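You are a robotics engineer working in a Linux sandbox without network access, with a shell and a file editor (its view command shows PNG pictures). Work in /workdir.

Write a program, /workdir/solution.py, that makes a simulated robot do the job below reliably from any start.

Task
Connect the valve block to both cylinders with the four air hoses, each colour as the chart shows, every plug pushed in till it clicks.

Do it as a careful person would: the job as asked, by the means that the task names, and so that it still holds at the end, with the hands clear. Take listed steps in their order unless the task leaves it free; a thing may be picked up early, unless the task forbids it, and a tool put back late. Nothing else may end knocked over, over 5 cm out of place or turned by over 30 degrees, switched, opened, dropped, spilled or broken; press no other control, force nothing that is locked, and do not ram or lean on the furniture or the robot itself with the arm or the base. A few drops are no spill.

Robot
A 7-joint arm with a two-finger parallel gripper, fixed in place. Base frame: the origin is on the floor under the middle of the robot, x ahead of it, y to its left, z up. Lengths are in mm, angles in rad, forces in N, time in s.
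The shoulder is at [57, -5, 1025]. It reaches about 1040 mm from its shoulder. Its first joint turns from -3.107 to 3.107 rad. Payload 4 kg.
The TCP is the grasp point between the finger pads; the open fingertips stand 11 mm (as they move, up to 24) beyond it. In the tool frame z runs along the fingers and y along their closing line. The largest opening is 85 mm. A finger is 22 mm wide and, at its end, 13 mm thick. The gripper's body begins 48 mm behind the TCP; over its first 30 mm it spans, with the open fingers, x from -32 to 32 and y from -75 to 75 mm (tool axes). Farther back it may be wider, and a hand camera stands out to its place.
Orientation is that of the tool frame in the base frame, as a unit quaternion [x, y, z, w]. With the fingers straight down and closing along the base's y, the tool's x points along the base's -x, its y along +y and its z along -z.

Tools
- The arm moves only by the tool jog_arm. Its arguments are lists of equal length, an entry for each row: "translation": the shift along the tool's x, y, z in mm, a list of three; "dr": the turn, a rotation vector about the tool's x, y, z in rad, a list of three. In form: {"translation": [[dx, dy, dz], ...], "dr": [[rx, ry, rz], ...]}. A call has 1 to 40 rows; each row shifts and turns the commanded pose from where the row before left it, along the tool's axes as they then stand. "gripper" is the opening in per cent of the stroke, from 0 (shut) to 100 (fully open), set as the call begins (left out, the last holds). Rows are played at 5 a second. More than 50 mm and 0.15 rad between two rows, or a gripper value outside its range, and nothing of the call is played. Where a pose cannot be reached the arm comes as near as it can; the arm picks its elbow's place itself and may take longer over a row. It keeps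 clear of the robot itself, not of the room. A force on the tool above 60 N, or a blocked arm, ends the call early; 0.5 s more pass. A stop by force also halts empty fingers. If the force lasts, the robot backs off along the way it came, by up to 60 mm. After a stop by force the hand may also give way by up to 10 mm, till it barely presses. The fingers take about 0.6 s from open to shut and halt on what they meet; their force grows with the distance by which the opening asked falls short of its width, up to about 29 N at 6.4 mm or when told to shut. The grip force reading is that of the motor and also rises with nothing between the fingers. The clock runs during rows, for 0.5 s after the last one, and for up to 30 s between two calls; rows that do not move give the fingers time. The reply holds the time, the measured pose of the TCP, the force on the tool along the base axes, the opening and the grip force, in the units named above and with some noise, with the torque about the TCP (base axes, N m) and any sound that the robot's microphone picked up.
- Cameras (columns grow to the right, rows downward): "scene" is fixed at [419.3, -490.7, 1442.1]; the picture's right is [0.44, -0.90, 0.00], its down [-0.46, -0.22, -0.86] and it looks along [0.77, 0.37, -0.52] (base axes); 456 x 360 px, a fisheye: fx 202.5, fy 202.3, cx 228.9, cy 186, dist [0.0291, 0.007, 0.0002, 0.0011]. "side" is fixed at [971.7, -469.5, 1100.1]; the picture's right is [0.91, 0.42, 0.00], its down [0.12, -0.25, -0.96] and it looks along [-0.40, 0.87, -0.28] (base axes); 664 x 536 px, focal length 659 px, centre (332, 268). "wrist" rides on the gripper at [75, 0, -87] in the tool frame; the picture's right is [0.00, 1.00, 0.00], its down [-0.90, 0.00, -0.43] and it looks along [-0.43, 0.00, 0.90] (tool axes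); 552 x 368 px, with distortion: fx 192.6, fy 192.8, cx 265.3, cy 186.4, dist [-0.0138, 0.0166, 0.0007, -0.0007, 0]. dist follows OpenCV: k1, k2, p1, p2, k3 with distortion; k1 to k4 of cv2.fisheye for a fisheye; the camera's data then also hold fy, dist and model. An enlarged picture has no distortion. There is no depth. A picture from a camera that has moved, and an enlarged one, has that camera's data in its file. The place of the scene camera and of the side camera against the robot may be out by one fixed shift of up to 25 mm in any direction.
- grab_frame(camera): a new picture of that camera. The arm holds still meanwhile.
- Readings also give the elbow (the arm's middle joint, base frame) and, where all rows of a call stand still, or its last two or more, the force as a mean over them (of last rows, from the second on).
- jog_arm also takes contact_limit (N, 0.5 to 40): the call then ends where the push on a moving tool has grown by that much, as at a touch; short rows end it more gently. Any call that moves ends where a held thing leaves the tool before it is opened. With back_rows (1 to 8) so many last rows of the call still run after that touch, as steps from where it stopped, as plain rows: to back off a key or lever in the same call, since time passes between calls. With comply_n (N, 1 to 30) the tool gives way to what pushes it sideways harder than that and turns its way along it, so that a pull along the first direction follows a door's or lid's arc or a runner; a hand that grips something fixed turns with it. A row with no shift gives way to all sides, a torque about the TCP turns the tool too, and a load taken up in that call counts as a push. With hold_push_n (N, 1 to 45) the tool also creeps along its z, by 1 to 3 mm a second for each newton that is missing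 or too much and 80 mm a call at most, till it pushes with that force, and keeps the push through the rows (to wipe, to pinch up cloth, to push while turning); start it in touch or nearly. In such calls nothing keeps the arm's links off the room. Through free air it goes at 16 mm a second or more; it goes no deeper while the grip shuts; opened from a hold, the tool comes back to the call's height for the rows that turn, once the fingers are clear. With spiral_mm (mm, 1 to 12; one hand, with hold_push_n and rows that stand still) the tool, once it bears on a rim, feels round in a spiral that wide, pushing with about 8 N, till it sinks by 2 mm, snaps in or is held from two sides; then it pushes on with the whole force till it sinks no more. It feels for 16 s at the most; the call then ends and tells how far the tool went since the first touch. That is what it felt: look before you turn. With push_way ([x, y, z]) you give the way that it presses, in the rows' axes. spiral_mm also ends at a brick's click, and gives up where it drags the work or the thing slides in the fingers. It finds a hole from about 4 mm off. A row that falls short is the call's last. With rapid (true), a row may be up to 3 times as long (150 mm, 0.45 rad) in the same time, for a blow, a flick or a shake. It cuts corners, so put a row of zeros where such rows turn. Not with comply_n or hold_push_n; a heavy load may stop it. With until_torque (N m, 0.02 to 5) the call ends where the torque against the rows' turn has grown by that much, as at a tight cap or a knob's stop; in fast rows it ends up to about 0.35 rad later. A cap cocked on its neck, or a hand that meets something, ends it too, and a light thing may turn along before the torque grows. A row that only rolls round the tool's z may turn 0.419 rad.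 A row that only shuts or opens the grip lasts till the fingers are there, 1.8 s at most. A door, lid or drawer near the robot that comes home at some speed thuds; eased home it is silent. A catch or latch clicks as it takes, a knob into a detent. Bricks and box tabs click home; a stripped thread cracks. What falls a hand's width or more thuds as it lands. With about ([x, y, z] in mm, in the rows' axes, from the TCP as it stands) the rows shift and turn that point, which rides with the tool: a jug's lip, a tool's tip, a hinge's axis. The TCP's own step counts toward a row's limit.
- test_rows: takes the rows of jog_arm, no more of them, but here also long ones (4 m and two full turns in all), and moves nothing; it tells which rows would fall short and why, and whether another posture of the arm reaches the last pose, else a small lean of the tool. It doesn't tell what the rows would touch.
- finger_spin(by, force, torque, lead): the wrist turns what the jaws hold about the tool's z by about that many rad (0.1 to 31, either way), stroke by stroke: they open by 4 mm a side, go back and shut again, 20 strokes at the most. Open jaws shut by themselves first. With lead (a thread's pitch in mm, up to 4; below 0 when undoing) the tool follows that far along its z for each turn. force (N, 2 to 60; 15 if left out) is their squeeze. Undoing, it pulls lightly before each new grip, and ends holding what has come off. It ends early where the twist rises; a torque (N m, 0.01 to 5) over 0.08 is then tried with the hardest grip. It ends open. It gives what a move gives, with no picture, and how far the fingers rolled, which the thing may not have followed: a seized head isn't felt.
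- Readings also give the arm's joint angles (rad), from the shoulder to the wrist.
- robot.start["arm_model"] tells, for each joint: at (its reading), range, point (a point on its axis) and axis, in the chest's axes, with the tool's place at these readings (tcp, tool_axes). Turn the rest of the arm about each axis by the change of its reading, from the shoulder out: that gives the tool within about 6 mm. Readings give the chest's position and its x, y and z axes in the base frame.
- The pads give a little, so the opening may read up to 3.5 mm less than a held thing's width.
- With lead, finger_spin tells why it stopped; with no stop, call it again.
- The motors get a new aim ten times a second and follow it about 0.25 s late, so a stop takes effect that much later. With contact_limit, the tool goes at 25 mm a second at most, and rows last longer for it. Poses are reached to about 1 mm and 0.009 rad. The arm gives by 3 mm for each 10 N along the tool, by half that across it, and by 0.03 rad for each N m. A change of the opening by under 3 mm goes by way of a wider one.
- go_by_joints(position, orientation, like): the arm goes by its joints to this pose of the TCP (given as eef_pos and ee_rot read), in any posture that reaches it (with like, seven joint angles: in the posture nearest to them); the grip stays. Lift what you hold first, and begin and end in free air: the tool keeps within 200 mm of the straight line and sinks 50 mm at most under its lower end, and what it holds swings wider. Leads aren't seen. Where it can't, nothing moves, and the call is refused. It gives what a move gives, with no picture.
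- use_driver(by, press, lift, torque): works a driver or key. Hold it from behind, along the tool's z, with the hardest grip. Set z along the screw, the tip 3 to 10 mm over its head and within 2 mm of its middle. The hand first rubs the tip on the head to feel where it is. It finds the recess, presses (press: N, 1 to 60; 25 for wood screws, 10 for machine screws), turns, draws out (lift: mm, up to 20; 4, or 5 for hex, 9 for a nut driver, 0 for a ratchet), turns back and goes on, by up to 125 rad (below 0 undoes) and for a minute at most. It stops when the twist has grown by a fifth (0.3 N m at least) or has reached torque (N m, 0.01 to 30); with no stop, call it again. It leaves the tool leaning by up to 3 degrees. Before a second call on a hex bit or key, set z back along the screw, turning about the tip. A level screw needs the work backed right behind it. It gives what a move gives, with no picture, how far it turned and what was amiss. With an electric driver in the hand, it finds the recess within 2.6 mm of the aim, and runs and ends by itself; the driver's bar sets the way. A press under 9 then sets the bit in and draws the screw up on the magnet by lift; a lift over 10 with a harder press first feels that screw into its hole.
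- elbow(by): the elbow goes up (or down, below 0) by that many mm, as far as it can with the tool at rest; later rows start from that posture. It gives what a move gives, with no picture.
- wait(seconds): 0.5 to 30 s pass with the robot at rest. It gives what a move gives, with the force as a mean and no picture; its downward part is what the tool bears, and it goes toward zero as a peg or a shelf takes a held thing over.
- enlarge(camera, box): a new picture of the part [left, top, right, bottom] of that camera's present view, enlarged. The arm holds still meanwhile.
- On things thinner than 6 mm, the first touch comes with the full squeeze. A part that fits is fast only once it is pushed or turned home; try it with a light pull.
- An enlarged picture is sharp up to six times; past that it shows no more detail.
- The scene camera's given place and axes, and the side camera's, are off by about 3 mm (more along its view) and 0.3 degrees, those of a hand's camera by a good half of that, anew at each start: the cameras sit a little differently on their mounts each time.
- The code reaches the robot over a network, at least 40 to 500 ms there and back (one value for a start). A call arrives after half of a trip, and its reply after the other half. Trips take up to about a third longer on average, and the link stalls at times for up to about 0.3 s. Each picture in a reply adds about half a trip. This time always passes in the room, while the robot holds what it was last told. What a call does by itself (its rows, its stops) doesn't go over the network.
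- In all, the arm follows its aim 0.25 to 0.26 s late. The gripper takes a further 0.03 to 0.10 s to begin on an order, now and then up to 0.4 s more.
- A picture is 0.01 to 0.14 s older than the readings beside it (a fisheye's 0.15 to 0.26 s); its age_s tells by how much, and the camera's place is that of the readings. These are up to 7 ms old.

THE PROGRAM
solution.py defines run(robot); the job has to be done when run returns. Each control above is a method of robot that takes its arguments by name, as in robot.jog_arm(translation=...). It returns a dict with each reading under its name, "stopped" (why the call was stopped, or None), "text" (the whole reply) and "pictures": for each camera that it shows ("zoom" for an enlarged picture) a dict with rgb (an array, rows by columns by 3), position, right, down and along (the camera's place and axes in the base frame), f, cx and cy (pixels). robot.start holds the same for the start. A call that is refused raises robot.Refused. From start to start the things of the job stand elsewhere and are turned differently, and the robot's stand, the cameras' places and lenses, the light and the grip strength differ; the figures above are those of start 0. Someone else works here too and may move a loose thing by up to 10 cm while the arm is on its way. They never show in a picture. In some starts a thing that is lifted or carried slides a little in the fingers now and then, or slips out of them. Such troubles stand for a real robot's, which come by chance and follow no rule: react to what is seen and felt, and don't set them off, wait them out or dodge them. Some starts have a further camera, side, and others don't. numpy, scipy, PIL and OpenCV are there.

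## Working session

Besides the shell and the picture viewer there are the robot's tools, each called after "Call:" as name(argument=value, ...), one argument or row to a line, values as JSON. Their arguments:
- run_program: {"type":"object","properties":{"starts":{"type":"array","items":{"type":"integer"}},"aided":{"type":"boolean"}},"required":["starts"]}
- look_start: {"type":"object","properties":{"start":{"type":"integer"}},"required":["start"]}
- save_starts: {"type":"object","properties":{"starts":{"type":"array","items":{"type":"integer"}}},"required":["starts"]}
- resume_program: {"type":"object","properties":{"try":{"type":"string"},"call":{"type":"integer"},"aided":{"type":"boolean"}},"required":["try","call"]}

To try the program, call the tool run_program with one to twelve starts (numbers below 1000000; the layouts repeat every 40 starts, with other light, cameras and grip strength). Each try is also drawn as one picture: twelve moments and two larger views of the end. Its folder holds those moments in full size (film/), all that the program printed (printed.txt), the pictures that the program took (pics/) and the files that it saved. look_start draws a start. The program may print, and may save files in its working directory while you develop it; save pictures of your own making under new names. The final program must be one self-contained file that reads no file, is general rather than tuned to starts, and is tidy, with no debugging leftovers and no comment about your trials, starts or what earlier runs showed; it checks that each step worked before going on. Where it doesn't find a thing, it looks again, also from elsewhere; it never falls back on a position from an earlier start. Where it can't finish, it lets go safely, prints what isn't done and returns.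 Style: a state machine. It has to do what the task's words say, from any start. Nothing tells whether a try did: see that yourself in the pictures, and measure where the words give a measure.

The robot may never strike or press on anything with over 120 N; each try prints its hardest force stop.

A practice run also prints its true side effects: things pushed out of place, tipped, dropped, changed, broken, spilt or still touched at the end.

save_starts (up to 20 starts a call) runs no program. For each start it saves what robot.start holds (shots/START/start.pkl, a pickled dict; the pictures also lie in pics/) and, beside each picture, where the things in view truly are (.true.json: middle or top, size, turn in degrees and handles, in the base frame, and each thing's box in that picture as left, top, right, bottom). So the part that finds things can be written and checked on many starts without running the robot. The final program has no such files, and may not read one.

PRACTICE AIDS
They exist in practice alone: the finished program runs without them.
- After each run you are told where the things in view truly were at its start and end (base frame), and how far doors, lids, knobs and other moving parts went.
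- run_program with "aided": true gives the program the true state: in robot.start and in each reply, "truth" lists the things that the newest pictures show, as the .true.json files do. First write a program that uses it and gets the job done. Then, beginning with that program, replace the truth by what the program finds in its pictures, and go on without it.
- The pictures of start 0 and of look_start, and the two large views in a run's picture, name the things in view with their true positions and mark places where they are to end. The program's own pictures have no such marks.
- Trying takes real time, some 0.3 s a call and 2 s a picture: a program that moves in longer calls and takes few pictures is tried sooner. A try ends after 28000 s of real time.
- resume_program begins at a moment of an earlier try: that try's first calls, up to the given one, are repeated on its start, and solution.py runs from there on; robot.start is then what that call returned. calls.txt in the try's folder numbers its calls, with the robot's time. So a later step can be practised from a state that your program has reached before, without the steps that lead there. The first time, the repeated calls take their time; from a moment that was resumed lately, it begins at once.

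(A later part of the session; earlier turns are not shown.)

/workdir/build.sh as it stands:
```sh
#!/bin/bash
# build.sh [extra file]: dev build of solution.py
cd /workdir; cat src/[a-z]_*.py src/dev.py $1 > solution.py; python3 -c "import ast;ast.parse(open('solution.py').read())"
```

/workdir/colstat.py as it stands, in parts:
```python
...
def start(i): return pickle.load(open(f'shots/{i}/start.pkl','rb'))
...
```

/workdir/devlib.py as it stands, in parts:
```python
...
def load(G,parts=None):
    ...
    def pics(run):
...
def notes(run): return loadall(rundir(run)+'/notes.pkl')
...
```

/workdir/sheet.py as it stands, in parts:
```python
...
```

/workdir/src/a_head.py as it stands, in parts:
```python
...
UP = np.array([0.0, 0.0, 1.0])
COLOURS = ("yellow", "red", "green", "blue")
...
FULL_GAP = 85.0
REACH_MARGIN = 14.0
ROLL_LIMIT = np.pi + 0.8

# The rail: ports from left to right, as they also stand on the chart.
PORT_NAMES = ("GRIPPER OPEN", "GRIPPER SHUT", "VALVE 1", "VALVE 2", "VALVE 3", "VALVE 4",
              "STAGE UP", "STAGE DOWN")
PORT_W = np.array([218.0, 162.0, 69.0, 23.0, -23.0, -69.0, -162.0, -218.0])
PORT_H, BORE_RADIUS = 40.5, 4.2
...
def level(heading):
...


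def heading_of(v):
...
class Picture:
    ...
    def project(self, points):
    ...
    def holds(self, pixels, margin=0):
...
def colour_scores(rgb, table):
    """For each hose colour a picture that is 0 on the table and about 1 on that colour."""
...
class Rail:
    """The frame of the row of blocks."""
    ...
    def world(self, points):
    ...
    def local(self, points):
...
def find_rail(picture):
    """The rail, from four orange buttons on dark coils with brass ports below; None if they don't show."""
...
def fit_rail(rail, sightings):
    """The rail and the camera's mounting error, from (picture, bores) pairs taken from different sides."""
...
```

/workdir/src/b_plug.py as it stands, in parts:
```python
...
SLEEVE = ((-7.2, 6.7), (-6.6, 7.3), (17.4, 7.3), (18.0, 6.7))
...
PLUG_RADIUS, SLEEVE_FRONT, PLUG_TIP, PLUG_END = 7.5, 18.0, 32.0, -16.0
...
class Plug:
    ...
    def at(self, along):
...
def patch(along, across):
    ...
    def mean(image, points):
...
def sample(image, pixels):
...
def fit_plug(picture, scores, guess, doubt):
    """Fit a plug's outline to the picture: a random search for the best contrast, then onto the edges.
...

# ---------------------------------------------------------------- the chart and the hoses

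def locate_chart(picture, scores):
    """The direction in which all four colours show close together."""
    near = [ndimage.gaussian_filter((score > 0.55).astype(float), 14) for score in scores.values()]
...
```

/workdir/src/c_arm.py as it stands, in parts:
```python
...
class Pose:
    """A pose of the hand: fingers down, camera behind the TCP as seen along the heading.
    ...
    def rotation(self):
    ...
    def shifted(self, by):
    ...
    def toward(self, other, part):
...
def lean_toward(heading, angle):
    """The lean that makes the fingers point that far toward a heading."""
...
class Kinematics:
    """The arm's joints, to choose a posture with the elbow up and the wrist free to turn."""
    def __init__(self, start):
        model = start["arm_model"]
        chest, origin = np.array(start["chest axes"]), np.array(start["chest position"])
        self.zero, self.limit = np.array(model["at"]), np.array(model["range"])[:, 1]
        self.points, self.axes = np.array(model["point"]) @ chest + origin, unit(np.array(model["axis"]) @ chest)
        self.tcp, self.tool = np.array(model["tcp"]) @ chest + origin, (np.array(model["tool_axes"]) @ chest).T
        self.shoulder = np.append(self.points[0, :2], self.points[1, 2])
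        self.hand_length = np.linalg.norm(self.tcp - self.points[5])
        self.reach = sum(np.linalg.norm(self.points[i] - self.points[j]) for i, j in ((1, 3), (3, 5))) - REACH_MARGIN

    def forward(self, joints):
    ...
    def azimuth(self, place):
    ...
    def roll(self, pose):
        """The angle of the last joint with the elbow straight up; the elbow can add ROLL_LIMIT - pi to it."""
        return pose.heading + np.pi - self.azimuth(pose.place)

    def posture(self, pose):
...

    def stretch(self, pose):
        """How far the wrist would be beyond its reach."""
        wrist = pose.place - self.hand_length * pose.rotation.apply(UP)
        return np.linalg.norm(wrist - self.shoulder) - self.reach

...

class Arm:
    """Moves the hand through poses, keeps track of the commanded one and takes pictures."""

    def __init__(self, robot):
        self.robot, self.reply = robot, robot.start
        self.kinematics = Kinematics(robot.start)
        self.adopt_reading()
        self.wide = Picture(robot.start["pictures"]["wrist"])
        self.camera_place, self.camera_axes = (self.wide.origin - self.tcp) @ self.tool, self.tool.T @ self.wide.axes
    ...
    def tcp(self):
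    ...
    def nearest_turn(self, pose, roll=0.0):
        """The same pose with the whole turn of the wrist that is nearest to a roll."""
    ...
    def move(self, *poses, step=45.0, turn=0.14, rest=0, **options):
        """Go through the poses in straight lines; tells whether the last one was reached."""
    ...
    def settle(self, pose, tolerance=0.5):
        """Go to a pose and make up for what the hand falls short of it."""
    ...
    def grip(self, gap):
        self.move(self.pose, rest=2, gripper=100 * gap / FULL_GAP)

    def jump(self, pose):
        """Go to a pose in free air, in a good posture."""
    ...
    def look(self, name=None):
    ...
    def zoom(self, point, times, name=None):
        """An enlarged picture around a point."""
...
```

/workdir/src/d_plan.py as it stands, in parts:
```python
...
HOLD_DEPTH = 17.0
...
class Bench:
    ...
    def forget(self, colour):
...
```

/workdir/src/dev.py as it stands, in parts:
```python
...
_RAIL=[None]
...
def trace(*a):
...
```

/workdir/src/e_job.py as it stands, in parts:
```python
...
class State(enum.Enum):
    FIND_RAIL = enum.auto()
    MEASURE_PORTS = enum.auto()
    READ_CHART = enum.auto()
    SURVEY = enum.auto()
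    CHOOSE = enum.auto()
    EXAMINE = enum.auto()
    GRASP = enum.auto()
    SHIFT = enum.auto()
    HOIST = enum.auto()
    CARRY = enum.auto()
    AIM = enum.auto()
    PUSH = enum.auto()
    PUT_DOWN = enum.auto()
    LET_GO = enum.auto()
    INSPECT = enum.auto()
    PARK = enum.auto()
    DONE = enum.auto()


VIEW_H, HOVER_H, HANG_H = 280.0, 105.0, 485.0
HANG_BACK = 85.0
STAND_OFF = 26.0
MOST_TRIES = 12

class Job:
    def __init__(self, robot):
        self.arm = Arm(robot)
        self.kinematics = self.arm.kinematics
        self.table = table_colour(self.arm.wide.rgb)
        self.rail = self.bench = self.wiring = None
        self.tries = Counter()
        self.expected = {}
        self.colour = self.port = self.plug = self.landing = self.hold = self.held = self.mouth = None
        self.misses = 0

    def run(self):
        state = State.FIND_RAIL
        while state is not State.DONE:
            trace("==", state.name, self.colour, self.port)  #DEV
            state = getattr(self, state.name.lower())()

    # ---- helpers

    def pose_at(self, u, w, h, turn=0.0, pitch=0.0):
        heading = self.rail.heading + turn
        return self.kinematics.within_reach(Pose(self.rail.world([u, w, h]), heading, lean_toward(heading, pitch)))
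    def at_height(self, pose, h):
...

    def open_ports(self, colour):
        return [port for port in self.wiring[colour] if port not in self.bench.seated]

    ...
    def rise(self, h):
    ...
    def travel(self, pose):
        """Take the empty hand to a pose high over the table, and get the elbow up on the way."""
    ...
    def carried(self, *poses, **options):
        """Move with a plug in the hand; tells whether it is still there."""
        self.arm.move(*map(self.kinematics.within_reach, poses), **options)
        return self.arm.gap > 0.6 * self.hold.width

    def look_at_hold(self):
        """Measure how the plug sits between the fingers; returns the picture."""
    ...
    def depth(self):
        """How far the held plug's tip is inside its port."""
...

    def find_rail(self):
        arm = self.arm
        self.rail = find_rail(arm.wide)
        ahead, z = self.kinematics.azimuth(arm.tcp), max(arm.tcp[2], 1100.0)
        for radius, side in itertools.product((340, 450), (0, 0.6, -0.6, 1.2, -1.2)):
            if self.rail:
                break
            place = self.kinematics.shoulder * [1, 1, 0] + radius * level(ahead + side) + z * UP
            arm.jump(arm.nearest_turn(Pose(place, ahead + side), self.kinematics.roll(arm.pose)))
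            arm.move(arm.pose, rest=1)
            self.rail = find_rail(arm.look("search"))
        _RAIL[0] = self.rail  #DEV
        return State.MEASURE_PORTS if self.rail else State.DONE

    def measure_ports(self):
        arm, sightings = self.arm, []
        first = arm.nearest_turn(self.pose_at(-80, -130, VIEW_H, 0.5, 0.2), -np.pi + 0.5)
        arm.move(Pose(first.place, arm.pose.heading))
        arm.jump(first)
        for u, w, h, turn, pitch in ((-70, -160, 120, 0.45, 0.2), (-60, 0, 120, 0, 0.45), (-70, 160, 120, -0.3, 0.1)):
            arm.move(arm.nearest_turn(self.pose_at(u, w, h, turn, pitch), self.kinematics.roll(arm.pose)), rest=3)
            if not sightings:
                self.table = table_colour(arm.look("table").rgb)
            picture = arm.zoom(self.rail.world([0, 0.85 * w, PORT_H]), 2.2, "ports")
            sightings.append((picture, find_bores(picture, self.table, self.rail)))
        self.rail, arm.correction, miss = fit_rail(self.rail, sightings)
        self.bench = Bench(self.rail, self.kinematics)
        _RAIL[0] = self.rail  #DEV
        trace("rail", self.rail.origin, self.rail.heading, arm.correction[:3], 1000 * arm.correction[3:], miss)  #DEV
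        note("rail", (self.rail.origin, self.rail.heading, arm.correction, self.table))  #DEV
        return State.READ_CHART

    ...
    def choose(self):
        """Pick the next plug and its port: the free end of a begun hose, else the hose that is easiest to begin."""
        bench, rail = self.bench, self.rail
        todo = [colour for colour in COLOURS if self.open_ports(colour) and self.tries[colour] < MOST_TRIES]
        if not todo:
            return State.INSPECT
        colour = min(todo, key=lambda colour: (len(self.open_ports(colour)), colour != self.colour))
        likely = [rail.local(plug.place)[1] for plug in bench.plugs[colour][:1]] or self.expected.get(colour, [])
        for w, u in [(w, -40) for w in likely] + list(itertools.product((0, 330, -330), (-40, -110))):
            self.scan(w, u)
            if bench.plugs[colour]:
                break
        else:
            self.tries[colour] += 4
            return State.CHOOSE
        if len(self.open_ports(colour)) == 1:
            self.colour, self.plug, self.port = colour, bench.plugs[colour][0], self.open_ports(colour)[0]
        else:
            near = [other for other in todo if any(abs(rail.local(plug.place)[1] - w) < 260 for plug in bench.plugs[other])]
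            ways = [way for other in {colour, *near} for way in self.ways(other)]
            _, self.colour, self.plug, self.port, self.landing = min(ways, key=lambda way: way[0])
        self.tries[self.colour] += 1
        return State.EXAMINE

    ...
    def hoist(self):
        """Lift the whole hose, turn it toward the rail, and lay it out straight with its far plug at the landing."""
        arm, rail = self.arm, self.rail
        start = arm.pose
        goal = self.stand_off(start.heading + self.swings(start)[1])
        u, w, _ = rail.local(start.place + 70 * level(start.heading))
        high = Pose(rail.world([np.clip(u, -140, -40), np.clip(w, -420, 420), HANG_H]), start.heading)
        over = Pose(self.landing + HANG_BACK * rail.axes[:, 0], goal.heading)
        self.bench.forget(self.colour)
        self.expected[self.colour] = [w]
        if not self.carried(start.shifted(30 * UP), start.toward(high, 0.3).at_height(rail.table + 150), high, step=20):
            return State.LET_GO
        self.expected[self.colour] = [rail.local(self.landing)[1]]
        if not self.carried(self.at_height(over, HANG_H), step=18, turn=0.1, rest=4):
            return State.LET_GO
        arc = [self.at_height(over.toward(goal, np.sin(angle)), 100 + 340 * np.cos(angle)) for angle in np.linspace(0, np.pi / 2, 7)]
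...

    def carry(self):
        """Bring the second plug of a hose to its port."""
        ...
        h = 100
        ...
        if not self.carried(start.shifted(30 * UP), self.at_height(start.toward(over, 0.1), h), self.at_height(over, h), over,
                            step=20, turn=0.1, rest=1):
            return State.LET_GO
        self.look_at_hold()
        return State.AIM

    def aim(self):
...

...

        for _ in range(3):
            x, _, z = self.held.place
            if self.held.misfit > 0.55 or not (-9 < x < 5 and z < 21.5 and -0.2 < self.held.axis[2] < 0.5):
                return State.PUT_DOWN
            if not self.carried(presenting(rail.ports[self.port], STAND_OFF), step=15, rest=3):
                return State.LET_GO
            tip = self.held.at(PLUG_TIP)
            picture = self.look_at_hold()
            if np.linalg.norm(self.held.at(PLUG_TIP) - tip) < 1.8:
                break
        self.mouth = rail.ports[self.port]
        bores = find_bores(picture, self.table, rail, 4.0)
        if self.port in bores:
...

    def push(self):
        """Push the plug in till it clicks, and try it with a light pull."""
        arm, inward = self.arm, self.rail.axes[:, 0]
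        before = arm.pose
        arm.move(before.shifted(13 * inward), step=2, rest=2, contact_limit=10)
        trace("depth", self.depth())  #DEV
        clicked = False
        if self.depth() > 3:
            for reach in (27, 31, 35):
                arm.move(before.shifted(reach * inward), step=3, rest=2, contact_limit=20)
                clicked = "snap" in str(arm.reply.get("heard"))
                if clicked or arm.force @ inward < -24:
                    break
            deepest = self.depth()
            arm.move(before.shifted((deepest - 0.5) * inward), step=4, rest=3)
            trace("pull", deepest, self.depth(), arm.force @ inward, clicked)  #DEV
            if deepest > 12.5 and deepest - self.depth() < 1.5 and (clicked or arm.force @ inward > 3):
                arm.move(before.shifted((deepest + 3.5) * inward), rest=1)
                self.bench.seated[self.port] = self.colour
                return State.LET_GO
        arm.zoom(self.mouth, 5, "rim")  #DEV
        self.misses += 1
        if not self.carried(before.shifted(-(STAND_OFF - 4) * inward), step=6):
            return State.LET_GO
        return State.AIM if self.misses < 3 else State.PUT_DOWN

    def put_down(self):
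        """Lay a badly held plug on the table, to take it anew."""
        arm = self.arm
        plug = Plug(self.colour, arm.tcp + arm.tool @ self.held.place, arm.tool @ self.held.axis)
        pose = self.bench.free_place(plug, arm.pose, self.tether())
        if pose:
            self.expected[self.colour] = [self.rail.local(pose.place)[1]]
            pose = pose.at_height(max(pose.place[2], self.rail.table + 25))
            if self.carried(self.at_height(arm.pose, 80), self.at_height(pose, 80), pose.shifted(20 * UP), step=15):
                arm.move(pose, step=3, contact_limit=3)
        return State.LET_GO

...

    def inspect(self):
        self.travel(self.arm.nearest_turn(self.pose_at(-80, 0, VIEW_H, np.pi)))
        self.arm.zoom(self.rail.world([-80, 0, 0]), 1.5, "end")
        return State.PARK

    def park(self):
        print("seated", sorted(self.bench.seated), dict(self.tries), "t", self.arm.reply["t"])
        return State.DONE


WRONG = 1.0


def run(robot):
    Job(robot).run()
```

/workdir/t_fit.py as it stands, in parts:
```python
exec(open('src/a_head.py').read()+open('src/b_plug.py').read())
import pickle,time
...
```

```bash
cd /workdir && grep -h 'out of reach' runs/013_start2/log.txt | cut -c1-260; cat > t9.py <<'E'
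from devlib import *; load(globals())
import pickle
s=pickle.load(open('shots/17/start.pkl','rb')); K=Kinematics(s)
print(K.limit,K.shoulder,K.reach,K.hand_length)
for h in (280,350,400,445,485):
    print(h,[ '%.2f'%K.posture(Pose(np.array([K.shoulder[0]+r,K.shoulder[1],740+h]),-np.pi))[5] for r in range(250,900,50)])
print([ '%.2f'%K.posture(Pose(np.array([K.shoulder[0]+r,K.shoulder[1],740+485]),-np.pi))[3] for r in range(250,900,50)])
print([ '%.2f'%K.posture(Pose(np.array([K.shoulder[0]+r,K.shoulder[1],740+485]),-np.pi))[1] for r in range(250,900,50)])
print([ '%.0f'%K.stretch(Pose(np.array([K.shoulder[0]+r,K.shoulder[1],740+485]),-np.pi)) for r in range(250,900,50)])
E
python3 t9.py
```

```text
  74 move P([-20.0 357.0 485.0] -360 l0.16)  err[-5.7 -11.3 -3.0] F[0.6 -0.2 -0.7] gap 15.3 q3 1.3 q7 -3.07 out of reach, approached as far as the arm can: row 30 (row 30: joint 6, 7 at its end (1 is at the shoulder); short by 4.0 mm and 0.07 rad)
  75 move P([-58.0 -23.0 100.0] -360 l0.00)  err[-248.4 284.1 378.5] F[-0.1 0.1 -0.9] gap 15.3 q3 1.4 q7 -3.06 out of reach, approached as far as the arm can: row 1 (row 1: joint 6, 7 at its end (1 is at the shoulder); short by 11.0 mm and 0.087 rad)
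  124 move P([-20.0 162.0 485.0] -360 l0.00)  err[-11.3 6.6 -1.0] F[-0.4 0.0 -0.4] gap 15.2 q3 0.5 q7 -3.06 out of reach, approached as far as the arm can: row 29 (row 29: joint 6, 7 at its end (1 is at the shoulder); short by 4.0 mm and 0.052 rad)
  248 move P([-20.0 357.0 485.0] -360 l0.16)  err[-0.2 -3.9 -3.0] F[-0.3 0.0 0.4] gap 15.3 q3 1.3 q7 -3.06 out of reach, approached as far as the arm can: row 12 (row 12: joint 6, 7 at its end (1 is at the shoulder); short by 2.0 mm and 0.07 rad)
  249 move P([-58.0 -23.0 100.0] -360 l0.00)  err[-242.6 289.5 375.5] F[0.0 0.1 -0.3] gap 15.3 q3 1.4 q7 -3.06 out of reach, approached as far as the arm can: row 1 (row 1: joint 6, 7 at its end (1 is at the shoulder); short by 4.0 mm and 0.052 rad)
  308 move P([-20.0 357.0 485.0] -360 l0.16)  err[-0.7 -3.0 1.5] F[-0.1 0.4 0.3] gap 15.2 q3 1.2 q7 -3.06 out of reach, approached as far as the arm can: row 20 (row 20: joint 6, 7 at its end (1 is at the shoulder); short by 3.0 mm and 0.052 rad)
  308 move P([-58.0 -23.0 100.0] -360 l0.00)  err[-242.9 290.4 378.4] F[0.4 -0.3 -0.9] gap 15.2 q3 1.3 q7 -3.06 out of reach, approached as far as the arm can: row 1 (row 1: joint 6, 7 at its end (1 is at the shoulder); short by 5.0 mm and 0.052 rad)
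  446 move P([-25.7 414.0 485.0] -352 l0.29)  err[12.3 -16.8 -1.8] F[-0.2 -0.8 -0.1] gap 15.0 q3 1.8 q7 -3.06 out of reach, approached as far as the arm can: row 39 (row 39: joint 6, 7 at its end (1 is at the shoulder); short by 3.0 mm and 0.017 rad)
  447 move P([-58.0 69.0 100.0] -360 l0.00)  err[-211.1 250.8 379.8] F[0.3 -0.4 -0.8] gap 14.9 q3 1.9 q7 -3.06 out of reach, approached as far as the arm can: row 1 (row 1: joint 6, 7 at its end (1 is at the shoulder); short by 15.0 mm and 0.052 rad)
  804 move P([-40.0 -111.0 485.0] -357 l0.00)  err[-1.2 -1.2 -7.7] F[-0.3 -0.7 -0.8] gap 14.7 q3 0.2 q7 -2.66 out of reach, approached as far as the arm can: row 24 (row 24: joint 6 at its end (1 is at the shoulder); short by 7.0 mm and 0.0 rad)
[3.05 2.2  3.05 2.53 3.05 2.04 3.05] [  60.     -0.11 1024.7 ] 721.2916987223184 309.50008077543674
280 ['1.20', '1.19', '1.21', '1.24', '1.28', '1.35', '1.44', '1.56', '1.76', '2.08', '2.00', '1.94', '1.89']
350 ['1.44', '1.42', '1.43', '1.45', '1.50', '1.56', '1.66', '1.81', '2.06', '2.04', '2.04', '2.02', '1.99']
400 ['1.60', '1.58', '1.59', '1.61', '1.66', '1.73', '1.84', '2.15', '2.10', '2.08', '2.06', '2.08', '2.05']
445 ['1.74', '1.73', '1.73', '1.76', '1.81', '1.90', '2.07', '2.15', '2.14', '2.12', '2.10', '2.12', '2.10']
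485 ['1.87', '1.86', '1.87', '1.90', '1.96', '2.09', '2.18', '2.19', '2.17', '2.15', '2.13', '2.10', '2.19']
['1.39', '1.29', '1.16', '0.99', '0.79', '0.48', '0.24', '0.16', '0.12', '0.08', '0.05', '0.03', '0.00']
['-0.12', '-0.00', '0.12', '0.25', '0.39', '0.57', '0.72', '0.80', '0.85', '0.90', '0.95', '0.99', '0.96']
['-153', '-130', '-103', '-73', '-41', '-7', '29', '66', '105', '145', '186', '227', '270']
```

```bash
cd /workdir && grep -B16 -A20 'pull 10.69' runs/013_start2/log.txt | cut -c1-250
```

```text
  319 move P([-57.8 -23.7 54.2] -360 l0.04)  err[-0.8 1.0 0.9] F[-0.3 0.0 -0.7] gap 14.7 q3 1.2 q7 -2.07 
pic 032_held
held [0.3 -0.0 15.9] [-98.5 0.3 -17.3] 0.17
  321 move P([-56.8 -23.0 52.1] -360 l0.04)  err[-0.9 1.1 1.0] F[0.1 0.2 -0.4] gap 14.7 q3 1.2 q7 -2.07 
pic 033_held
held [0.6 -0.1 16.0] [-98.5 0.2 -17.0] 0.16
bore 4 0.87 0.10 0.05
  323 move P([-34.4 -22.8 52.3] -360 l0.04)  err[-0.6 0.9 1.1] F[0.4 0.5 -0.1] gap 14.7 q3 1.2 q7 -2.11 
  324 move P([-34.7 -23.9 51.3] -360 l0.04)  err[-1.0 2.0 1.1] F[-0.1 -0.2 -0.1] gap 14.7 q3 1.2 q7 -2.11 
  326 move P([-35.1 -24.9 51.2] -360 l0.04)  err[0.1 1.5 1.0] F[-0.2 -0.3 -0.4] gap 14.7 q3 1.2 q7 -2.11 
  327 move P([-35.6 -23.8 51.4] -360 l0.04)  err[-0.4 2.0 0.5] F[0.3 -0.4 0.0] gap 14.7 q3 1.2 q7 -2.11 
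== PUSH yellow 4
  329 move P([-22.6 -23.8 51.4] -360 l0.04) {'contact_limit': 10} err[-2.2 -0.5 0.1] F[-7.2 -0.4 1.9] gap 14.7 q3 1.2 q7 -2.14 
depth 5.93
  331 move P([-8.6 -23.8 51.4] -360 l0.04) {'contact_limit': 20} err[-8.4 -7.1 0.6] F[-24.0 1.5 9.4] gap 14.7 q3 1.2 q7 -2.17 
  333 move P([-25.4 -23.8 51.4] -360 l0.04)  err[2.8 4.4 0.2] F[9.6 -0.8 -2.8] gap 14.7 q3 1.2 q7 -2.14 
pull 10.69 10.31 9.64 False
pic 034_rim
  335 move P([-57.6 -23.8 51.4] -360 l0.04)  err[-1.3 1.8 0.8] F[0.1 -0.3 0.2] gap 14.7 q3 1.2 q7 -2.06 
== AIM yellow 4
  336 move P([-56.4 -22.9 52.3] -360 l0.04)  err[-1.3 1.5 0.8] F[-0.2 0.2 -0.3] gap 14.7 q3 1.2 q7 -2.07 
pic 035_held
held [0.1 -0.1 16.1] [-98.6 -0.0 -16.7] 0.16
bore 4 0.87 0.13 0.36
  338 move P([-34.8 -22.7 54.2] -360 l0.04)  err[-1.0 1.5 0.3] F[0.1 0.0 0.2] gap 14.7 q3 1.2 q7 -2.11 
  340 move P([-35.1 -24.5 53.9] -360 l0.04)  err[-0.8 1.6 -0.4] F[0.1 -0.2 -0.3] gap 14.7 q3 1.2 q7 -2.11 
  341 move P([-35.4 -24.4 54.6] -360 l0.04)  err[-0.6 2.2 0.1] F[0.3 -0.1 -0.1] gap 14.7 q3 1.2 q7 -2.11 
  342 move P([-35.9 -24.7 54.1] -360 l0.04)  err[-0.5 2.6 0.5] F[-0.3 0.1 -0.3] gap 14.7 q3 1.2 q7 -2.11 
== PUSH yellow 4
  344 move P([-22.9 -24.7 54.1] -360 l0.04) {'contact_limit': 10} err[-2.5 0.2 -1.6] F[-3.4 0.4 -2.7] gap 14.7 q3 1.2 q7 -2.14 
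depth 6.29
  346 move P([-8.9 -24.7 54.1] -360 l0.04) {'contact_limit': 20} err[-8.1 -5.4 -0.7] F[-20.3 2.3 2.5] gap 14.7 q3 1.2 q7 -2.18 
  348 move P([-4.9 -24.7 54.1] -360 l0.04) {'contact_limit': 20} err[-8.4 -5.6 -0.4] F[-20.9 3.3 4.8] gap 14.7 q3 1.2 q7 -2.19 heard: snap
  350 move P([-20.6 -24.7 54.1] -360 l0.04)  err[2.2 5.3 -0.5] F[7.6 0.1 -4.0] gap 14.7 q3 1.2 q7 -2.16 
pull 15.78 15.56 7.63 True
  351 move P([-16.6 -24.7 54.1] -360 l0.04)  err[-0.5 2.4 -0.4] F[0.3 2.1 -2.5] gap 14.7 q3 1.2 q7 -2.16 
== LET_GO yellow 4
```

```bash
cd /workdir; ls -la --time-style=full-iso runs/013_start17 runs/013_start2 | cut -c30-; awk '/^  /{t=$1} /^==/{if(s)T[s]+=t-t0; s=$2; t0=t; N[s]++} END{for(k in T)print k,N[k],T[k]}' runs/013_start17/log.txt
```

```text
 4096 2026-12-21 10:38:18.169326065 +0000 .
 4096 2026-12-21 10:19:09.993326065 +0000 ..
 7547 1970-01-01 00:00:00.000000000 +0000 calls.txt
 4096 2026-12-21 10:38:18.013326065 +0000 film
60947 1970-01-01 00:00:00.000000000 +0000 film.png
49597 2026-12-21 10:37:36.745326065 +0000 log.txt
11758 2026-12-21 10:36:55.465326065 +0000 notes.pkl
 4096 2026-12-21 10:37:36.733326065 +0000 pics
10374 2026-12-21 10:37:36.745326065 +0000 pics.pkl
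   87 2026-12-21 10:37:36.745326065 +0000 printed.txt
63609 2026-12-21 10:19:09.999754533 +0000 solution.py



 4096 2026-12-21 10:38:21.481326065 +0000 .
 4096 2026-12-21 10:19:09.993326065 +0000 ..
 8633 1970-01-01 00:00:00.000000000 +0000 calls.txt
 4096 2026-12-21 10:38:21.297326065 +0000 film
34177 1970-01-01 00:00:00.000000000 +0000 film.png
56632 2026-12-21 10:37:44.945326065 +0000 log.txt
12639 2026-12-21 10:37:10.925326065 +0000 notes.pkl
 4096 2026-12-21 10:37:44.935644950 +0000 pics
98562 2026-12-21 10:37:44.945326065 +0000 pics.pkl
   87 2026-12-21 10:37:44.945326065 +0000 printed.txt
63609 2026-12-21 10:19:09.064755879 +0000 solution.py
GRASP 13 194
PUT_DOWN 5 33
CHOOSE 14 177
PUSH 8 71
FIND_RAIL 1 0
LET_GO 13 47
HOIST 9 180
INSPECT 1 15
CARRY 4 18
AIM 13 106
EXAMINE 13 92
MEASURE_PORTS 1 16
SURVEY 1 24
READ_CHART 1 4
```

```bash
cd /workdir && python3 - <<'E'
import re
p='src/c_arm.py'; s=open(p).read()
s=s.replace("""        self.reach = sum(np.linalg.norm(self.points[i] - self.points[j]) for i, j in ((1, 3), (3, 5))) - REACH_MARGIN
""","""        self.upper_arm, self.forearm = (np.linalg.norm(self.points[i] - self.points[i + 2]) for i in (1, 3))
""")
a=s.index("    def stretch(self, pose):"); b=s.index("class Arm:")
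s=s[:a]+'''    def wrist(self, pose):
        return pose.place - self.hand_length * pose.rotation.apply(UP) - self.shoulder

    def stretch(self, pose):
        """How far the wrist would be beyond its reach."""
        return np.linalg.norm(self.wrist(pose)) - self.upper_arm - self.forearm + REACH_MARGIN

    def bend(self, pose):
        """The angle between the forearm and the hand, with the elbow up."""
        wrist = self.wrist(pose)
        distance = np.linalg.norm(wrist)
        cosine = (self.forearm ** 2 + distance ** 2 - self.upper_arm ** 2) / (2 * self.forearm * distance)
        slope = np.arcsin(wrist[2] / distance) - np.arccos(np.clip(cosine, -1, 1))
        return np.arccos((np.cos(slope) * level(heading_of(wrist)) + np.sin(slope) * UP) @ pose.rotation.apply(UP))

    def within_reach(self, pose):
        """The pose, leaned outward as far as is needed to reach it."""
        for angle in np.arange(0, 0.7, 0.02):
            leaned = Pose(pose.place, pose.heading, pose.lean + lean_toward(self.azimuth(pose.place), angle))
            if self.stretch(leaned) <= 0 and self.bend(leaned) < self.limit[5] - BEND_MARGIN:
                break
        return leaned


'''+s[b:]
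s=s.replace("gripper=100 * gap / FULL_GAP)","gripper=100 * min(gap / FULL_GAP, 1))")
open(p,'w').write(s)
p='src/a_head.py'; s=open(p).read()
s=s.replace("REACH_MARGIN = 14.0\nROLL_LIMIT = np.pi + 0.8\n","REACH_MARGIN, BEND_MARGIN = 14.0, 0.27\n# How far the wrist can roll: by its last joint alone, and low over the table, where the elbow helps.\nJOINT_ROLL, ROLL_LIMIT = 2.8, np.pi + 0.8\n")
open(p,'w').write(s)
p='src/c_arm.py'; s=open(p).read()
s=s.replace('"""The angle of the last joint with the elbow straight up; the elbow can add ROLL_LIMIT - pi to it."""','"""The angle of the last joint with the elbow straight up."""')
open(p,'w').write(s)

p='src/b_plug.py'; s=open(p).read()
s=s.replace('''

# ---------------------------------------------------------------- the chart and the hoses
''','''

def plug_in_port(picture, scores, rail, port, colour):
    """The plug of this colour that sticks in a port; None if there is none."""
    inward = rail.axes[:, 0]
    pixels = picture.project(rail.ports[port] + np.column_stack([patch(range(-40, 0), (-3, 0, 3)), np.zeros(120)]) @ rail.axes.T)
    shown = sample(scores[colour], pixels.reshape(40, 3, 2)).min(1) > 0.4
    if shown.sum() < 12:
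        return None
    guess = Plug(colour, rail.ports[port] + (np.flatnonzero(shown).mean() - 45.5) * inward, inward)
    return fit_plug(picture, scores, guess, [4, 1, 1, 0.04, 0.04])


# ---------------------------------------------------------------- the chart and the hoses
''')
open(p,'w').write(s)

p='src/e_job.py'; s=open(p).read()
s=s.replace("    INSPECT = enum.auto()\n","    INSPECT = enum.auto()\n    REGRASP = enum.auto()\n")
s=s.replace("""        self.misses = 0

    def run(self):""","""        self.misses, self.doubt, self.confirmed = 0, False, set()
        self.lookouts = self.look_around()

    def run(self):""")
s=s.replace("""            state = getattr(self, state.name.lower())()
""","""            try:
                state = getattr(self, state.name.lower())()
            except self.arm.robot.Refused as why:
                print(f"Refused during {state.name}: {why}")
                state = State.DONE if state is State.PARK else State.PARK
""")
s=s.replace('''    def open_ports(self, colour):''','''    def aloft(self, pose, h):
        """The pose at a height, turned back as far as the wrist needs it up there."""
        roll, limit = self.kinematics.roll(pose), np.interp(h, (150, 330), (ROLL_LIMIT, JOINT_ROLL))
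        return self.at_height(Pose(pose.place, pose.heading - roll + np.clip(roll, -limit, limit)), h)

    def look_around(self):
        """Pictures of the table from ever new places."""
        arm = self.arm
        ahead, z = self.kinematics.azimuth(arm.tcp), max(arm.tcp[2], 1100.0)
        yield arm.wide
        for radius, side in itertools.product((340, 450), (0, 0.6, -0.6, 1.2, -1.2)):
            place = self.kinematics.shoulder * [1, 1, 0] + radius * level(ahead + side) + z * UP
            arm.move(arm.pose.at_height(z - 80))
            arm.jump(arm.nearest_turn(Pose(place, ahead + side), self.kinematics.roll(arm.pose)))
            arm.move(arm.pose, rest=1)
            yield arm.look("search")

    def open_ports(self, colour):''')
s=s.replace("            arm.move(arm.pose.at_height(z - 80))\n","            if arm.tcp[2] < z - 100:\n                arm.move(arm.pose.at_height(z - 100))\n")
a=s.index("    def find_rail(self):"); b=s.index("    def measure_ports(self):")
s=s[:a]+'''    def find_rail(self):
        self.rail = next(filter(None, map(find_rail, self.lookouts)), None)
        _RAIL[0] = self.rail  #DEV
        return State.MEASURE_PORTS if self.rail else State.PARK

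'''+s[b:]
s=s.replace("""        self.rail, arm.correction, miss = fit_rail(self.rail, sightings)
        self.bench""","""        if sum(len(bores) >= 2 for _, bores in sightings) < 2:
            return State.FIND_RAIL
        rail, correction, miss = fit_rail(self.rail, sightings)
        if miss > 0.5:
            return State.FIND_RAIL
        self.rail, arm.correction = rail, correction
        self.bench""")
s=s.replace("""        if not todo:
            return State.INSPECT""","""        if self.doubt or not todo:
            return State.INSPECT""")
a=s.index("        high = Pose(rail.world([np.clip(u, -140, -40)"); b=s.index("    def carry(self):")
s=s[:a]+'''        high = self.aloft(Pose(rail.world([np.clip(u, -140, -40), np.clip(w, -420, 420), 0]), start.heading), HANG_H)
        heading = self.aloft(Pose(self.landing, goal.heading), HANG_H).heading
        over = self.aloft(Pose(self.landing + HANG_BACK * level(heading), heading), HANG_H)
        self.bench.forget(self.colour)
        self.expected[self.colour] = [w]
        if not self.carried(start.shifted(30 * UP), start.toward(high, 0.3).at_height(rail.table + 150), high, step=20):
            return State.LET_GO
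        self.expected[self.colour] = [rail.local(self.landing)[1]]
        if not self.carried(*(self.aloft(high.toward(over, part), HANG_H) for part in (0.25, 0.5, 0.75, 1)), step=18, turn=0.1, rest=4):
            return State.LET_GO
        arc = [self.aloft(over.toward(goal, np.sin(angle)), 100 + 340 * np.cos(angle)) for angle in np.linspace(0, np.pi / 2, 7)]
        return State.AIM if self.carried(*arc, step=18) else State.LET_GO

'''+s[b:]
s=s.replace("""                            step=20, turn=0.1, rest=1):
            return State.LET_GO
        self.look_at_hold()
        return State.AIM""","""                            step=20, turn=0.1):
            return State.LET_GO
        return State.AIM""")
s=s.replace("""            x, _, z = self.held.place
            if self.held.misfit > 0.55 or not (-9 < x < 5 and z < 21.5 and -0.2 < self.held.axis[2] < 0.5):
                return State.PUT_DOWN
            if not self.carried(presenting""","""            if not self.carried(presenting""")
s=s.replace("""            picture = self.look_at_hold()
            if np.linalg""","""            picture = self.look_at_hold()
            x, _, z = self.held.place
            if self.held.misfit > 0.55 or not (-9 < x < 5 and z < 21.5 and -0.14 < self.held.axis[2] < 0.5):
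                return State.PUT_DOWN
            if np.linalg""")
a=s.index("    def push(self):"); b=s.index("    def put_down(self):")
s=s[:a]+'''    def push(self):
        """Push the plug in till it clicks, and try it with a light pull."""
        arm, inward = self.arm, self.rail.axes[:, 0]
        at_mouth = arm.pose.shifted(-self.depth() * inward)

        def go(depth, **options):
            return arm.move(at_mouth.shifted(depth * inward), **options)

        clicked = False
        if self.depth() < 3:
            go(9, step=2, rest=2, contact_limit=10)
            clicked = "snap" in str(arm.reply.get("heard"))
        trace("depth", self.depth())  #DEV
        for aim in (23, 27, 31):
            if clicked or self.depth() < 3 or arm.force @ inward < -24:
                break
            go(aim, step=3, rest=2, contact_limit=20)
            clicked = "snap" in str(arm.reply.get("heard"))
        deepest = self.depth()
        if clicked:
            go(deepest - 4.5, step=4, rest=3)
            trace("pull", deepest, self.depth(), arm.force @ inward, clicked)  #DEV
            if deepest - self.depth() < 2 and arm.force @ inward > 2:
                go(deepest - 0.5, rest=1)
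                self.bench.seated[self.port] = self.colour
                return State.LET_GO
        trace("MISS", deepest, arm.force @ self.rail.axes, clicked)  #DEV
        arm.zoom(self.mouth, 5, "rim")  #DEV
        go(deepest, step=4)
        if not go(-STAND_OFF, step=3, contact_limit=16) or arm.gap < 9:
            go(self.depth() + 2, rest=1)
            self.bench.seated[self.port], self.doubt = self.colour, True
            return State.LET_GO
        self.misses += 1
        return State.AIM if self.misses < 3 else State.PUT_DOWN

'''+s[b:]
a=s.index("    def inspect(self):"); b=s.index("WRONG = ")
s=s[:a]+'''    def inspect(self):
        """Look whether each plug that counts as seated is in its port up to the sleeve."""
        arm, rail, seated = self.arm, self.rail, self.bench.seated
        self.doubt, self.confirmed = False, set()
        count = len(seated)
        for group in ((0, 1), (2, 3, 4, 5), (6, 7)):
            ports, w = [port for port in group if port in seated], PORT_W[list(group)].mean()
            if not ports:
                continue
            self.travel(arm.nearest_turn(self.pose_at(-50, w, 190, np.pi)))
            picture = arm.zoom(rail.world([-15, w, PORT_H]), 3.0, "seat")
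            scores = colour_scores(picture.rgb, self.table)
            for port in ports:
                plug = plug_in_port(picture, scores, rail, port, seated[port])
                trace("seat", port, plug)  #DEV
                if plug is None:
                    del seated[port]
                elif rail.local(plug.at(SLEEVE_FRONT))[0] > -SEATED_GAP:
                    self.confirmed.add(port)
                elif self.tries[seated[port]] < MOST_TRIES:
                    self.colour, self.port, self.plug = seated.pop(port), port, plug
                    return State.REGRASP
        more = any(self.open_ports(colour) and self.tries[colour] < MOST_TRIES for colour in COLOURS)
        return State.CHOOSE if more else State.PARK

    def regrasp(self):
        """Take hold of a plug that sticks half in its port."""
        arm = self.arm
        self.tries[self.colour] += 3
        pose = arm.nearest_turn(Pose(self.plug.at(-2) + HOLD_DEPTH * UP, self.rail.heading))
        self.travel(self.at_height(pose, 200))
        arm.move(pose.shifted(35 * UP), gripper=100 * 25 / FULL_GAP)
        arm.settle(pose.shifted(28 * UP), 0.8)
        if arm.move(arm.pose.shifted(-28 * UP), step=4, rest=1, contact_limit=4):
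            arm.grip(0)
        if not 11 < arm.gap < 16.5:
            self.bench.seated[self.port], self.doubt = self.colour, True
            return State.LET_GO
        self.held = Plug(self.colour, (self.plug.place - arm.tcp) @ arm.tool, self.plug.axis @ arm.tool)
        self.mouth, self.misses = self.rail.ports[self.port], 0
        return State.PUSH

    def park(self):
        """Leave the hand open and clear, and tell what isn't done."""
        if self.bench:
            self.arm.grip(self.arm.gap + 11)
            self.rise(VIEW_H)
        if not self.wiring:
            print("Not done: nothing is connected; the", "chart could not be read." if self.bench else "ports were not found.")
            return State.DONE
        missing = [f"{colour} hose to {PORT_NAMES[port]}" for colour, ports in self.wiring.items()
                   for port in ports if port not in self.confirmed]
        print("Not done: " + ", ".join(missing) if missing else "All four hoses are connected as the chart shows.")
        print(list(self.tries.values()))  #DEV
        return State.DONE


'''+s[b:]
s=s.replace("        count = len(seated)\n","")
s=s.replace("STAND_OFF = 26.0\n","STAND_OFF, SEATED_GAP = 26.0, 5.0\n")
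s=s.replace("""        self.arm.move(*map(self.kinematics.within_reach, poses), **options)
        return self.arm.gap > 0.6 * self.hold.width""","""        self.arm.move(*map(self.kinematics.within_reach, poses), **options)
        return self.arm.gap > 0.6 * self.hold.width""")
open(p,'w').write(s)
E
cat > t10.py <<'E'
from devlib import *; load(globals())
import sys
for r in sys.argv[1:]:
    r='runs/'+r; P=pics(r); o,h,c,table=dict(notes(r))['rail']; rail=Rail(o,h)
    for k,p in P.items():
        if 'end' in k or 'seat' in k:
            sc=colour_scores(p.rgb,table)
            for col,ports in {'yellow': (0, 4), 'red': (1, 2), 'green': (5, 6), 'blue': (3, 7)}.items():
                for port in ports:
                    if not p.holds(p.project(rail.ports[port]),30): continue
                    g=plug_in_port(p,sc,rail,port,col); print(k,port,g and (rail.local(g.at(18)),round(g.misfit,2)))
E
./build.sh; python3 t10.py 013_start17 013_start2
```

```text
064_end 0 (array([  3.45, 218.66,  44.19]), 0.55)
064_end 4 (array([  3.86, -19.62,  40.28]), 0.62)
064_end 1 (array([  0.86, 165.96,  39.1 ]), 0.56)
064_end 2 (array([ 0.77, 73.31, 34.88]), 0.56)
064_end 5 (array([  0.89, -66.84,  36.02]), 0.56)
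064_end 6 (array([   0.53, -162.24,   33.29]), 0.56)
064_end 3 (array([ 1.15, 26.55, 36.71]), 0.61)
064_end 7 (array([   0.71, -218.13,   35.16]), 0.58)
074_end 0 (array([  2.14, 218.49,  40.99]), 0.62)
074_end 4 (array([  1.67, -21.46,  40.55]), 0.66)
074_end 1 (array([  1.93, 163.45,  40.58]), 0.65)
074_end 2 (array([-1.71, 71.83, 32.43]), 0.58)
074_end 5 (array([ -1.25, -70.12,  30.24]), 0.6)
074_end 6 (array([  -1.74, -164.94,   32.87]), 0.59)
074_end 3 (array([-0.66, 24.64, 34.56]), 0.67)
074_end 7 (array([  -1.39, -224.58,   28.9 ]), 0.61)
```

```bash
cd /workdir && python3 - <<'E'
p='src/b_plug.py'; s=open(p).read()
a=s.index("def plug_in_port("); b=s.index("# ---------------------------------------------------------------- the chart")
s=s[:a]+'''def plug_in_port(picture, scores, rail, port, colour):
    """The plug of this colour that sticks in a port, from where its sleeve begins; None if there is none."""
    along, across = np.arange(-56, 0, 0.5), np.arange(-10, 10.1, 0.5)
    spots = rail.ports[port] + patch(along, across) @ rail.axes[:, :2].T
    widths = 0.5 * np.sum(sample(scores[colour], picture.project(spots).reshape(len(along), -1, 2)) > 0.45, axis=1)
    thick = np.clip((widths - 10.5) / 3, 0, 1)
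    first = max(range(12, 76), key=lambda k: thick[k:k + 12].mean() - thick[k - 12:k].mean() + thick[k:k + 36].mean())
    if widths[first:first + 36].mean() < 8:
        return None
    return Plug(colour, rail.ports[port] + (along[first] - SLEEVE[0][0]) * rail.axes[:, 0], rail.axes[:, 0])


'''+s[b:]
open(p,'w').write(s)
E
sed -i 's/STAND_OFF, SEATED_GAP = 26.0, 5.0/STAND_OFF, SEATED_GAP = 26.0, 4.5/' src/e_job.py
./build.sh; python3 t10.py 013_start17 013_start2
```

```text
064_end 0 (array([  0.2, 218. ,  40.5]), 0.0)
064_end 4 (array([  0.2, -23. ,  40.5]), 0.0)
064_end 1 (array([  1.2, 162. ,  40.5]), 0.0)
064_end 2 (array([ 0.7, 69. , 40.5]), 0.0)
064_end 5 (array([  0.7, -69. ,  40.5]), 0.0)
064_end 6 (array([   0.2, -162. ,   40.5]), 0.0)
064_end 3 (array([ 0.7, 23. , 40.5]), 0.0)
064_end 7 (array([   0.2, -218. ,   40.5]), 0.0)
074_end 0 (array([ -2.3, 218. ,  40.5]), 0.0)
074_end 4 (array([ -1.8, -23. ,  40.5]), 0.0)
074_end 1 (array([ -0.8, 162. ,  40.5]), 0.0)
074_end 2 (array([-1.8, 69. , 40.5]), 0.0)
074_end 5 (array([ -0.8, -69. ,  40.5]), 0.0)
074_end 6 (array([  -2.3, -162. ,   40.5]), 0.0)
074_end 3 (array([-1.3, 23. , 40.5]), 0.0)
074_end 7 (array([  -1.8, -218. ,   40.5]), 0.0)
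```

Call:
run_program(
  starts=[1,4,13,20,23,37],
  aided=true,
)

```text
start 1: the program ran to its end; ended at 556 s after 253 calls; force stops 0; side effects: none; picture: runs/014_start1/film.png
truly, at the start (base frame, mm): red air hose middle [753.0, 286.0, 743.0]; red plug middle [631.0, 241.0, 747.0], turned -59.0 degrees; red plug middle [657.0, 198.0, 747.0], turned -59.0 degrees; blue air hose middle [213.0, 731.0, 743.0]; blue plug middle [82.0, 731.0, 747.0], turned -79.0 degrees; blue plug middle [92.0, 682.0, 747.0], turned -79.0 degrees; yellow air hose middle [264.0, 615.0, 800.0]; yellow plug middle [198.0, 540.0, 747.0], turned -32.0 degrees; yellow plug middle [241.0, 513.0, 747.0], turned -32.0 degrees; green air hose middle [746.0, 175.0, 743.0]; green plug middle [635.0, 106.0, 747.0], turned -48.0 degrees; green plug middle [668.0, 69.0, 747.0], turned -48.0 degrees
truly, at the end (base frame, mm): red air hose middle [224.0, 433.0, 761.0]; red plug middle [347.0, 487.0, 780.0], turned 135.0 degrees; red plug middle [281.0, 553.0, 780.0], turned 135.0 degrees; blue air hose middle [383.0, 291.0, 764.0]; blue plug middle [549.0, 283.0, 780.0], turned 135.0 degrees; blue plug middle [380.0, 455.0, 780.0], turned 135.0 degrees; yellow air hose middle [245.0, 431.0, 759.0]; yellow plug middle [412.0, 422.0, 780.0], turned 135.0 degrees; yellow plug middle [242.0, 592.0, 780.0], turned 135.0 degrees; green air hose middle [388.0, 269.0, 759.0]; green plug middle [510.0, 323.0, 780.0], turned 135.0 degrees; green plug middle [445.0, 389.0, 780.0], turned 135.0 degrees; hose chart middle [604.0, 610.0, 873.0], turned -26.0 degrees
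All four hoses are connected as the chart shows.
[2, 2, 2, 2]

start 4: the program ran to its end; ended at 817 s after 396 calls; force stops 0; side effects: none; picture: runs/014_start4/film.png
truly, at the start (base frame, mm): red air hose middle [644.0, 212.0, 743.0]; red plug middle [551.0, 116.0, 747.0], turned -19.0 degrees; red plug middle [598.0, 99.0, 747.0], turned -19.0 degrees; blue air hose middle [105.0, 636.0, 743.0]; blue plug middle [-21.0, 611.0, 747.0], turned -64.0 degrees; blue plug middle [-6.0, 564.0, 747.0], turned -71.0 degrees; yellow air hose middle [185.0, 657.0, 745.0]; yellow plug middle [71.0, 603.0, 747.0], turned -56.0 degrees; yellow plug middle [87.0, 571.0, 747.0], turned -56.0 degrees; green air hose middle [838.0, 81.0, 743.0]; green plug middle [714.0, 42.0, 747.0], turned -62.0 degrees; green plug middle [737.0, -2.0, 747.0], turned -62.0 degrees
truly, at the end (base frame, mm): red air hose middle [213.0, 377.0, 759.0]; red plug middle [347.0, 416.0, 780.0], turned 135.0 degrees; red plug middle [281.0, 482.0, 780.0], turned 136.0 degrees; blue air hose middle [384.0, 220.0, 759.0]; blue plug middle [549.0, 213.0, 780.0], turned 135.0 degrees; blue plug middle [380.0, 384.0, 780.0], turned 136.0 degrees; yellow air hose middle [249.0, 356.0, 763.0]; yellow plug middle [412.0, 351.0, 780.0], turned 135.0 degrees; yellow plug middle [242.0, 522.0, 780.0], turned 136.0 degrees; green air hose middle [387.0, 199.0, 760.0]; green plug middle [510.0, 253.0, 780.0], turned 135.0 degrees; green plug middle [445.0, 319.0, 780.0], turned 135.0 degrees; hose chart middle [665.0, 453.0, 873.0], turned -43.0 degrees
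All four hoses are connected as the chart shows.
[9, 2, 2, 2]

start 13: the program ran to its end; ended at 627 s after 304 calls; force stops 0; side effects: none; picture: runs/014_start13/film.png
truly, at the start (base frame, mm): red air hose middle [513.0, 288.0, 743.0]; red plug middle [394.0, 250.0, 747.0], turned -24.0 degrees; red plug middle [440.0, 230.0, 747.0], turned -23.0 degrees; blue air hose middle [179.0, 781.0, 743.0]; blue plug middle [51.0, 756.0, 747.0], turned -68.0 degrees; blue plug middle [70.0, 710.0, 747.0], turned -68.0 degrees; yellow air hose middle [226.0, 574.0, 774.0]; yellow plug middle [115.0, 526.0, 747.0], turned -49.0 degrees; yellow plug middle [148.0, 488.0, 748.0], turned -49.0 degrees; green air hose middle [766.0, 236.0, 743.0]; green plug middle [638.0, 213.0, 747.0], turned -69.0 degrees; green plug middle [656.0, 167.0, 747.0], turned -69.0 degrees
truly, at the end (base frame, mm): red air hose middle [170.0, 515.0, 762.0]; red plug middle [312.0, 522.0, 780.0], turned 135.0 degrees; red plug middle [246.0, 588.0, 780.0], turned 135.0 degrees; blue air hose middle [349.0, 326.0, 762.0]; blue plug middle [515.0, 319.0, 780.0], turned 135.0 degrees; blue plug middle [344.0, 490.0, 780.0], turned 135.0 degrees; yellow air hose middle [213.0, 465.0, 755.0]; yellow plug middle [377.0, 458.0, 780.0], turned 134.0 degrees; yellow plug middle [206.0, 628.0, 780.0], turned 135.0 degrees; green air hose middle [353.0, 304.0, 758.0]; green plug middle [475.0, 359.0, 780.0], turned 135.0 degrees; green plug middle [409.0, 424.0, 780.0], turned 135.0 degrees
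All four hoses are connected as the chart shows.
[2, 2, 2, 3]

start 20: the program ran to its end; ended at 611 s after 318 calls; force stops 0; side effects: none; picture: runs/014_start20/film.png
truly, at the start (base frame, mm): red air hose middle [468.0, -255.0, 745.0]; red plug middle [387.0, -168.0, 747.0], turned -70.0 degrees; red plug middle [403.0, -215.0, 747.0], turned -70.0 degrees; blue air hose middle [421.0, 470.0, 743.0]; blue plug middle [290.0, 471.0, 747.0], turned -80.0 degrees; blue plug middle [299.0, 422.0, 747.0], turned -80.0 degrees; yellow air hose middle [506.0, 317.0, 743.0]; yellow plug middle [409.0, 305.0, 747.0], turned -112.0 degrees; yellow plug middle [391.0, 258.0, 747.0], turned -112.0 degrees; green air hose middle [423.0, -290.0, 743.0]; green plug middle [296.0, -248.0, 747.0], turned -76.0 degrees; green plug middle [308.0, -296.0, 747.0], turned -76.0 degrees
truly, at the end (base frame, mm): red air hose middle [359.0, 215.0, 762.0]; red plug middle [440.0, 99.0, 780.0], turned 90.0 degrees; red plug middle [440.0, 192.0, 780.0], turned 90.0 degrees; blue air hose middle [327.0, -66.0, 763.0]; blue plug middle [440.0, -188.0, 780.0], turned 90.0 degrees; blue plug middle [440.0, 53.0, 780.0], turned 90.0 degrees; yellow air hose middle [343.0, 104.0, 759.0]; yellow plug middle [440.0, 7.0, 780.0], turned 89.0 degrees; yellow plug middle [440.0, 248.0, 779.0], turned 90.0 degrees; green air hose middle [323.0, -52.0, 759.0]; green plug middle [440.0, -132.0, 780.0], turned 90.0 degrees; green plug middle [440.0, -39.0, 780.0], turned 90.0 degrees
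All four hoses are connected as the chart shows.
[3, 2, 3, 2]

start 23: the program ran to its end; ended at 737 s after 385 calls; force stops 0; side effects: none; picture: runs/014_start23/film.png
truly, at the start (base frame, mm): red air hose middle [646.0, 162.0, 743.0]; red plug middle [515.0, 184.0, 747.0], turned -74.0 degrees; red plug middle [529.0, 136.0, 747.0], turned -74.0 degrees; blue air hose middle [241.0, 687.0, 745.0]; blue plug middle [122.0, 656.0, 749.0], turned 98.0 degrees; blue plug middle [129.0, 625.0, 747.0], turned 123.0 degrees; yellow air hose middle [225.0, 585.0, 743.0]; yellow plug middle [109.0, 525.0, 747.0], turned -54.0 degrees; yellow plug middle [140.0, 486.0, 747.0], turned -52.0 degrees; green air hose middle [626.0, 70.0, 743.0]; green plug middle [522.0, -12.0, 747.0], turned -18.0 degrees; green plug middle [569.0, -27.0, 747.0], turned -17.0 degrees
truly, at the end (base frame, mm): red air hose middle [250.0, 344.0, 760.0]; red plug middle [382.0, 381.0, 780.0], turned 135.0 degrees; red plug middle [316.0, 447.0, 780.0], turned 135.0 degrees; blue air hose middle [421.0, 196.0, 776.0]; blue plug middle [585.0, 178.0, 780.0], turned -46.0 degrees; blue plug middle [414.0, 348.0, 780.0], turned -45.0 degrees; yellow air hose middle [299.0, 321.0, 771.0]; yellow plug middle [447.0, 315.0, 780.0], turned 133.0 degrees; yellow plug middle [276.0, 486.0, 780.0], turned 135.0 degrees; green air hose middle [404.0, 197.0, 760.0]; green plug middle [545.0, 217.0, 780.0], turned 135.0 degrees; green plug middle [480.0, 283.0, 780.0], turned 135.0 degrees; hose chart middle [593.0, 545.0, 873.0], turned -46.0 degrees
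All four hoses are connected as the chart shows.
[4, 3, 2, 4]

start 37: the program ran to its end; ended at 663 s after 284 calls; force stops 0; side effects: none; picture: runs/014_start37/film.png
truly, at the start (base frame, mm): red air hose middle [677.0, 192.0, 743.0]; red plug middle [584.0, 101.0, 747.0], turned -34.0 degrees; red plug middle [626.0, 73.0, 747.0], turned -34.0 degrees; blue air hose middle [158.0, 673.0, 745.0]; blue plug middle [27.0, 673.0, 747.0], turned -79.0 degrees; blue plug middle [36.0, 628.0, 747.0], turned -80.0 degrees; yellow air hose middle [229.0, 665.0, 745.0]; yellow plug middle [138.0, 582.0, 747.0], turned -38.0 degrees; yellow plug middle [147.0, 563.0, 747.0], turned -47.0 degrees; green air hose middle [771.0, 144.0, 743.0]; green plug middle [670.0, 61.0, 747.0], turned -40.0 degrees; green plug middle [708.0, 29.0, 747.0], turned -40.0 degrees
truly, at the end (base frame, mm): red air hose middle [228.0, 358.0, 762.0]; red plug middle [347.0, 416.0, 780.0], turned 135.0 degrees; red plug middle [281.0, 482.0, 780.0], turned 135.0 degrees; blue air hose middle [385.0, 220.0, 760.0]; blue plug middle [550.0, 213.0, 780.0], turned 135.0 degrees; blue plug middle [380.0, 384.0, 780.0], turned 136.0 degrees; yellow air hose middle [264.0, 372.0, 765.0]; yellow plug middle [412.0, 352.0, 780.0], turned -46.0 degrees; yellow plug middle [242.0, 522.0, 780.0], turned -44.0 degrees; green air hose middle [387.0, 199.0, 760.0]; green plug middle [510.0, 253.0, 780.0], turned 135.0 degrees; green plug middle [445.0, 319.0, 780.0], turned 135.0 degrees; hose chart middle [691.0, 524.0, 873.0], turned -41.0 degrees
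All four hoses are connected as the chart shows.
[2, 3, 2, 2]
```

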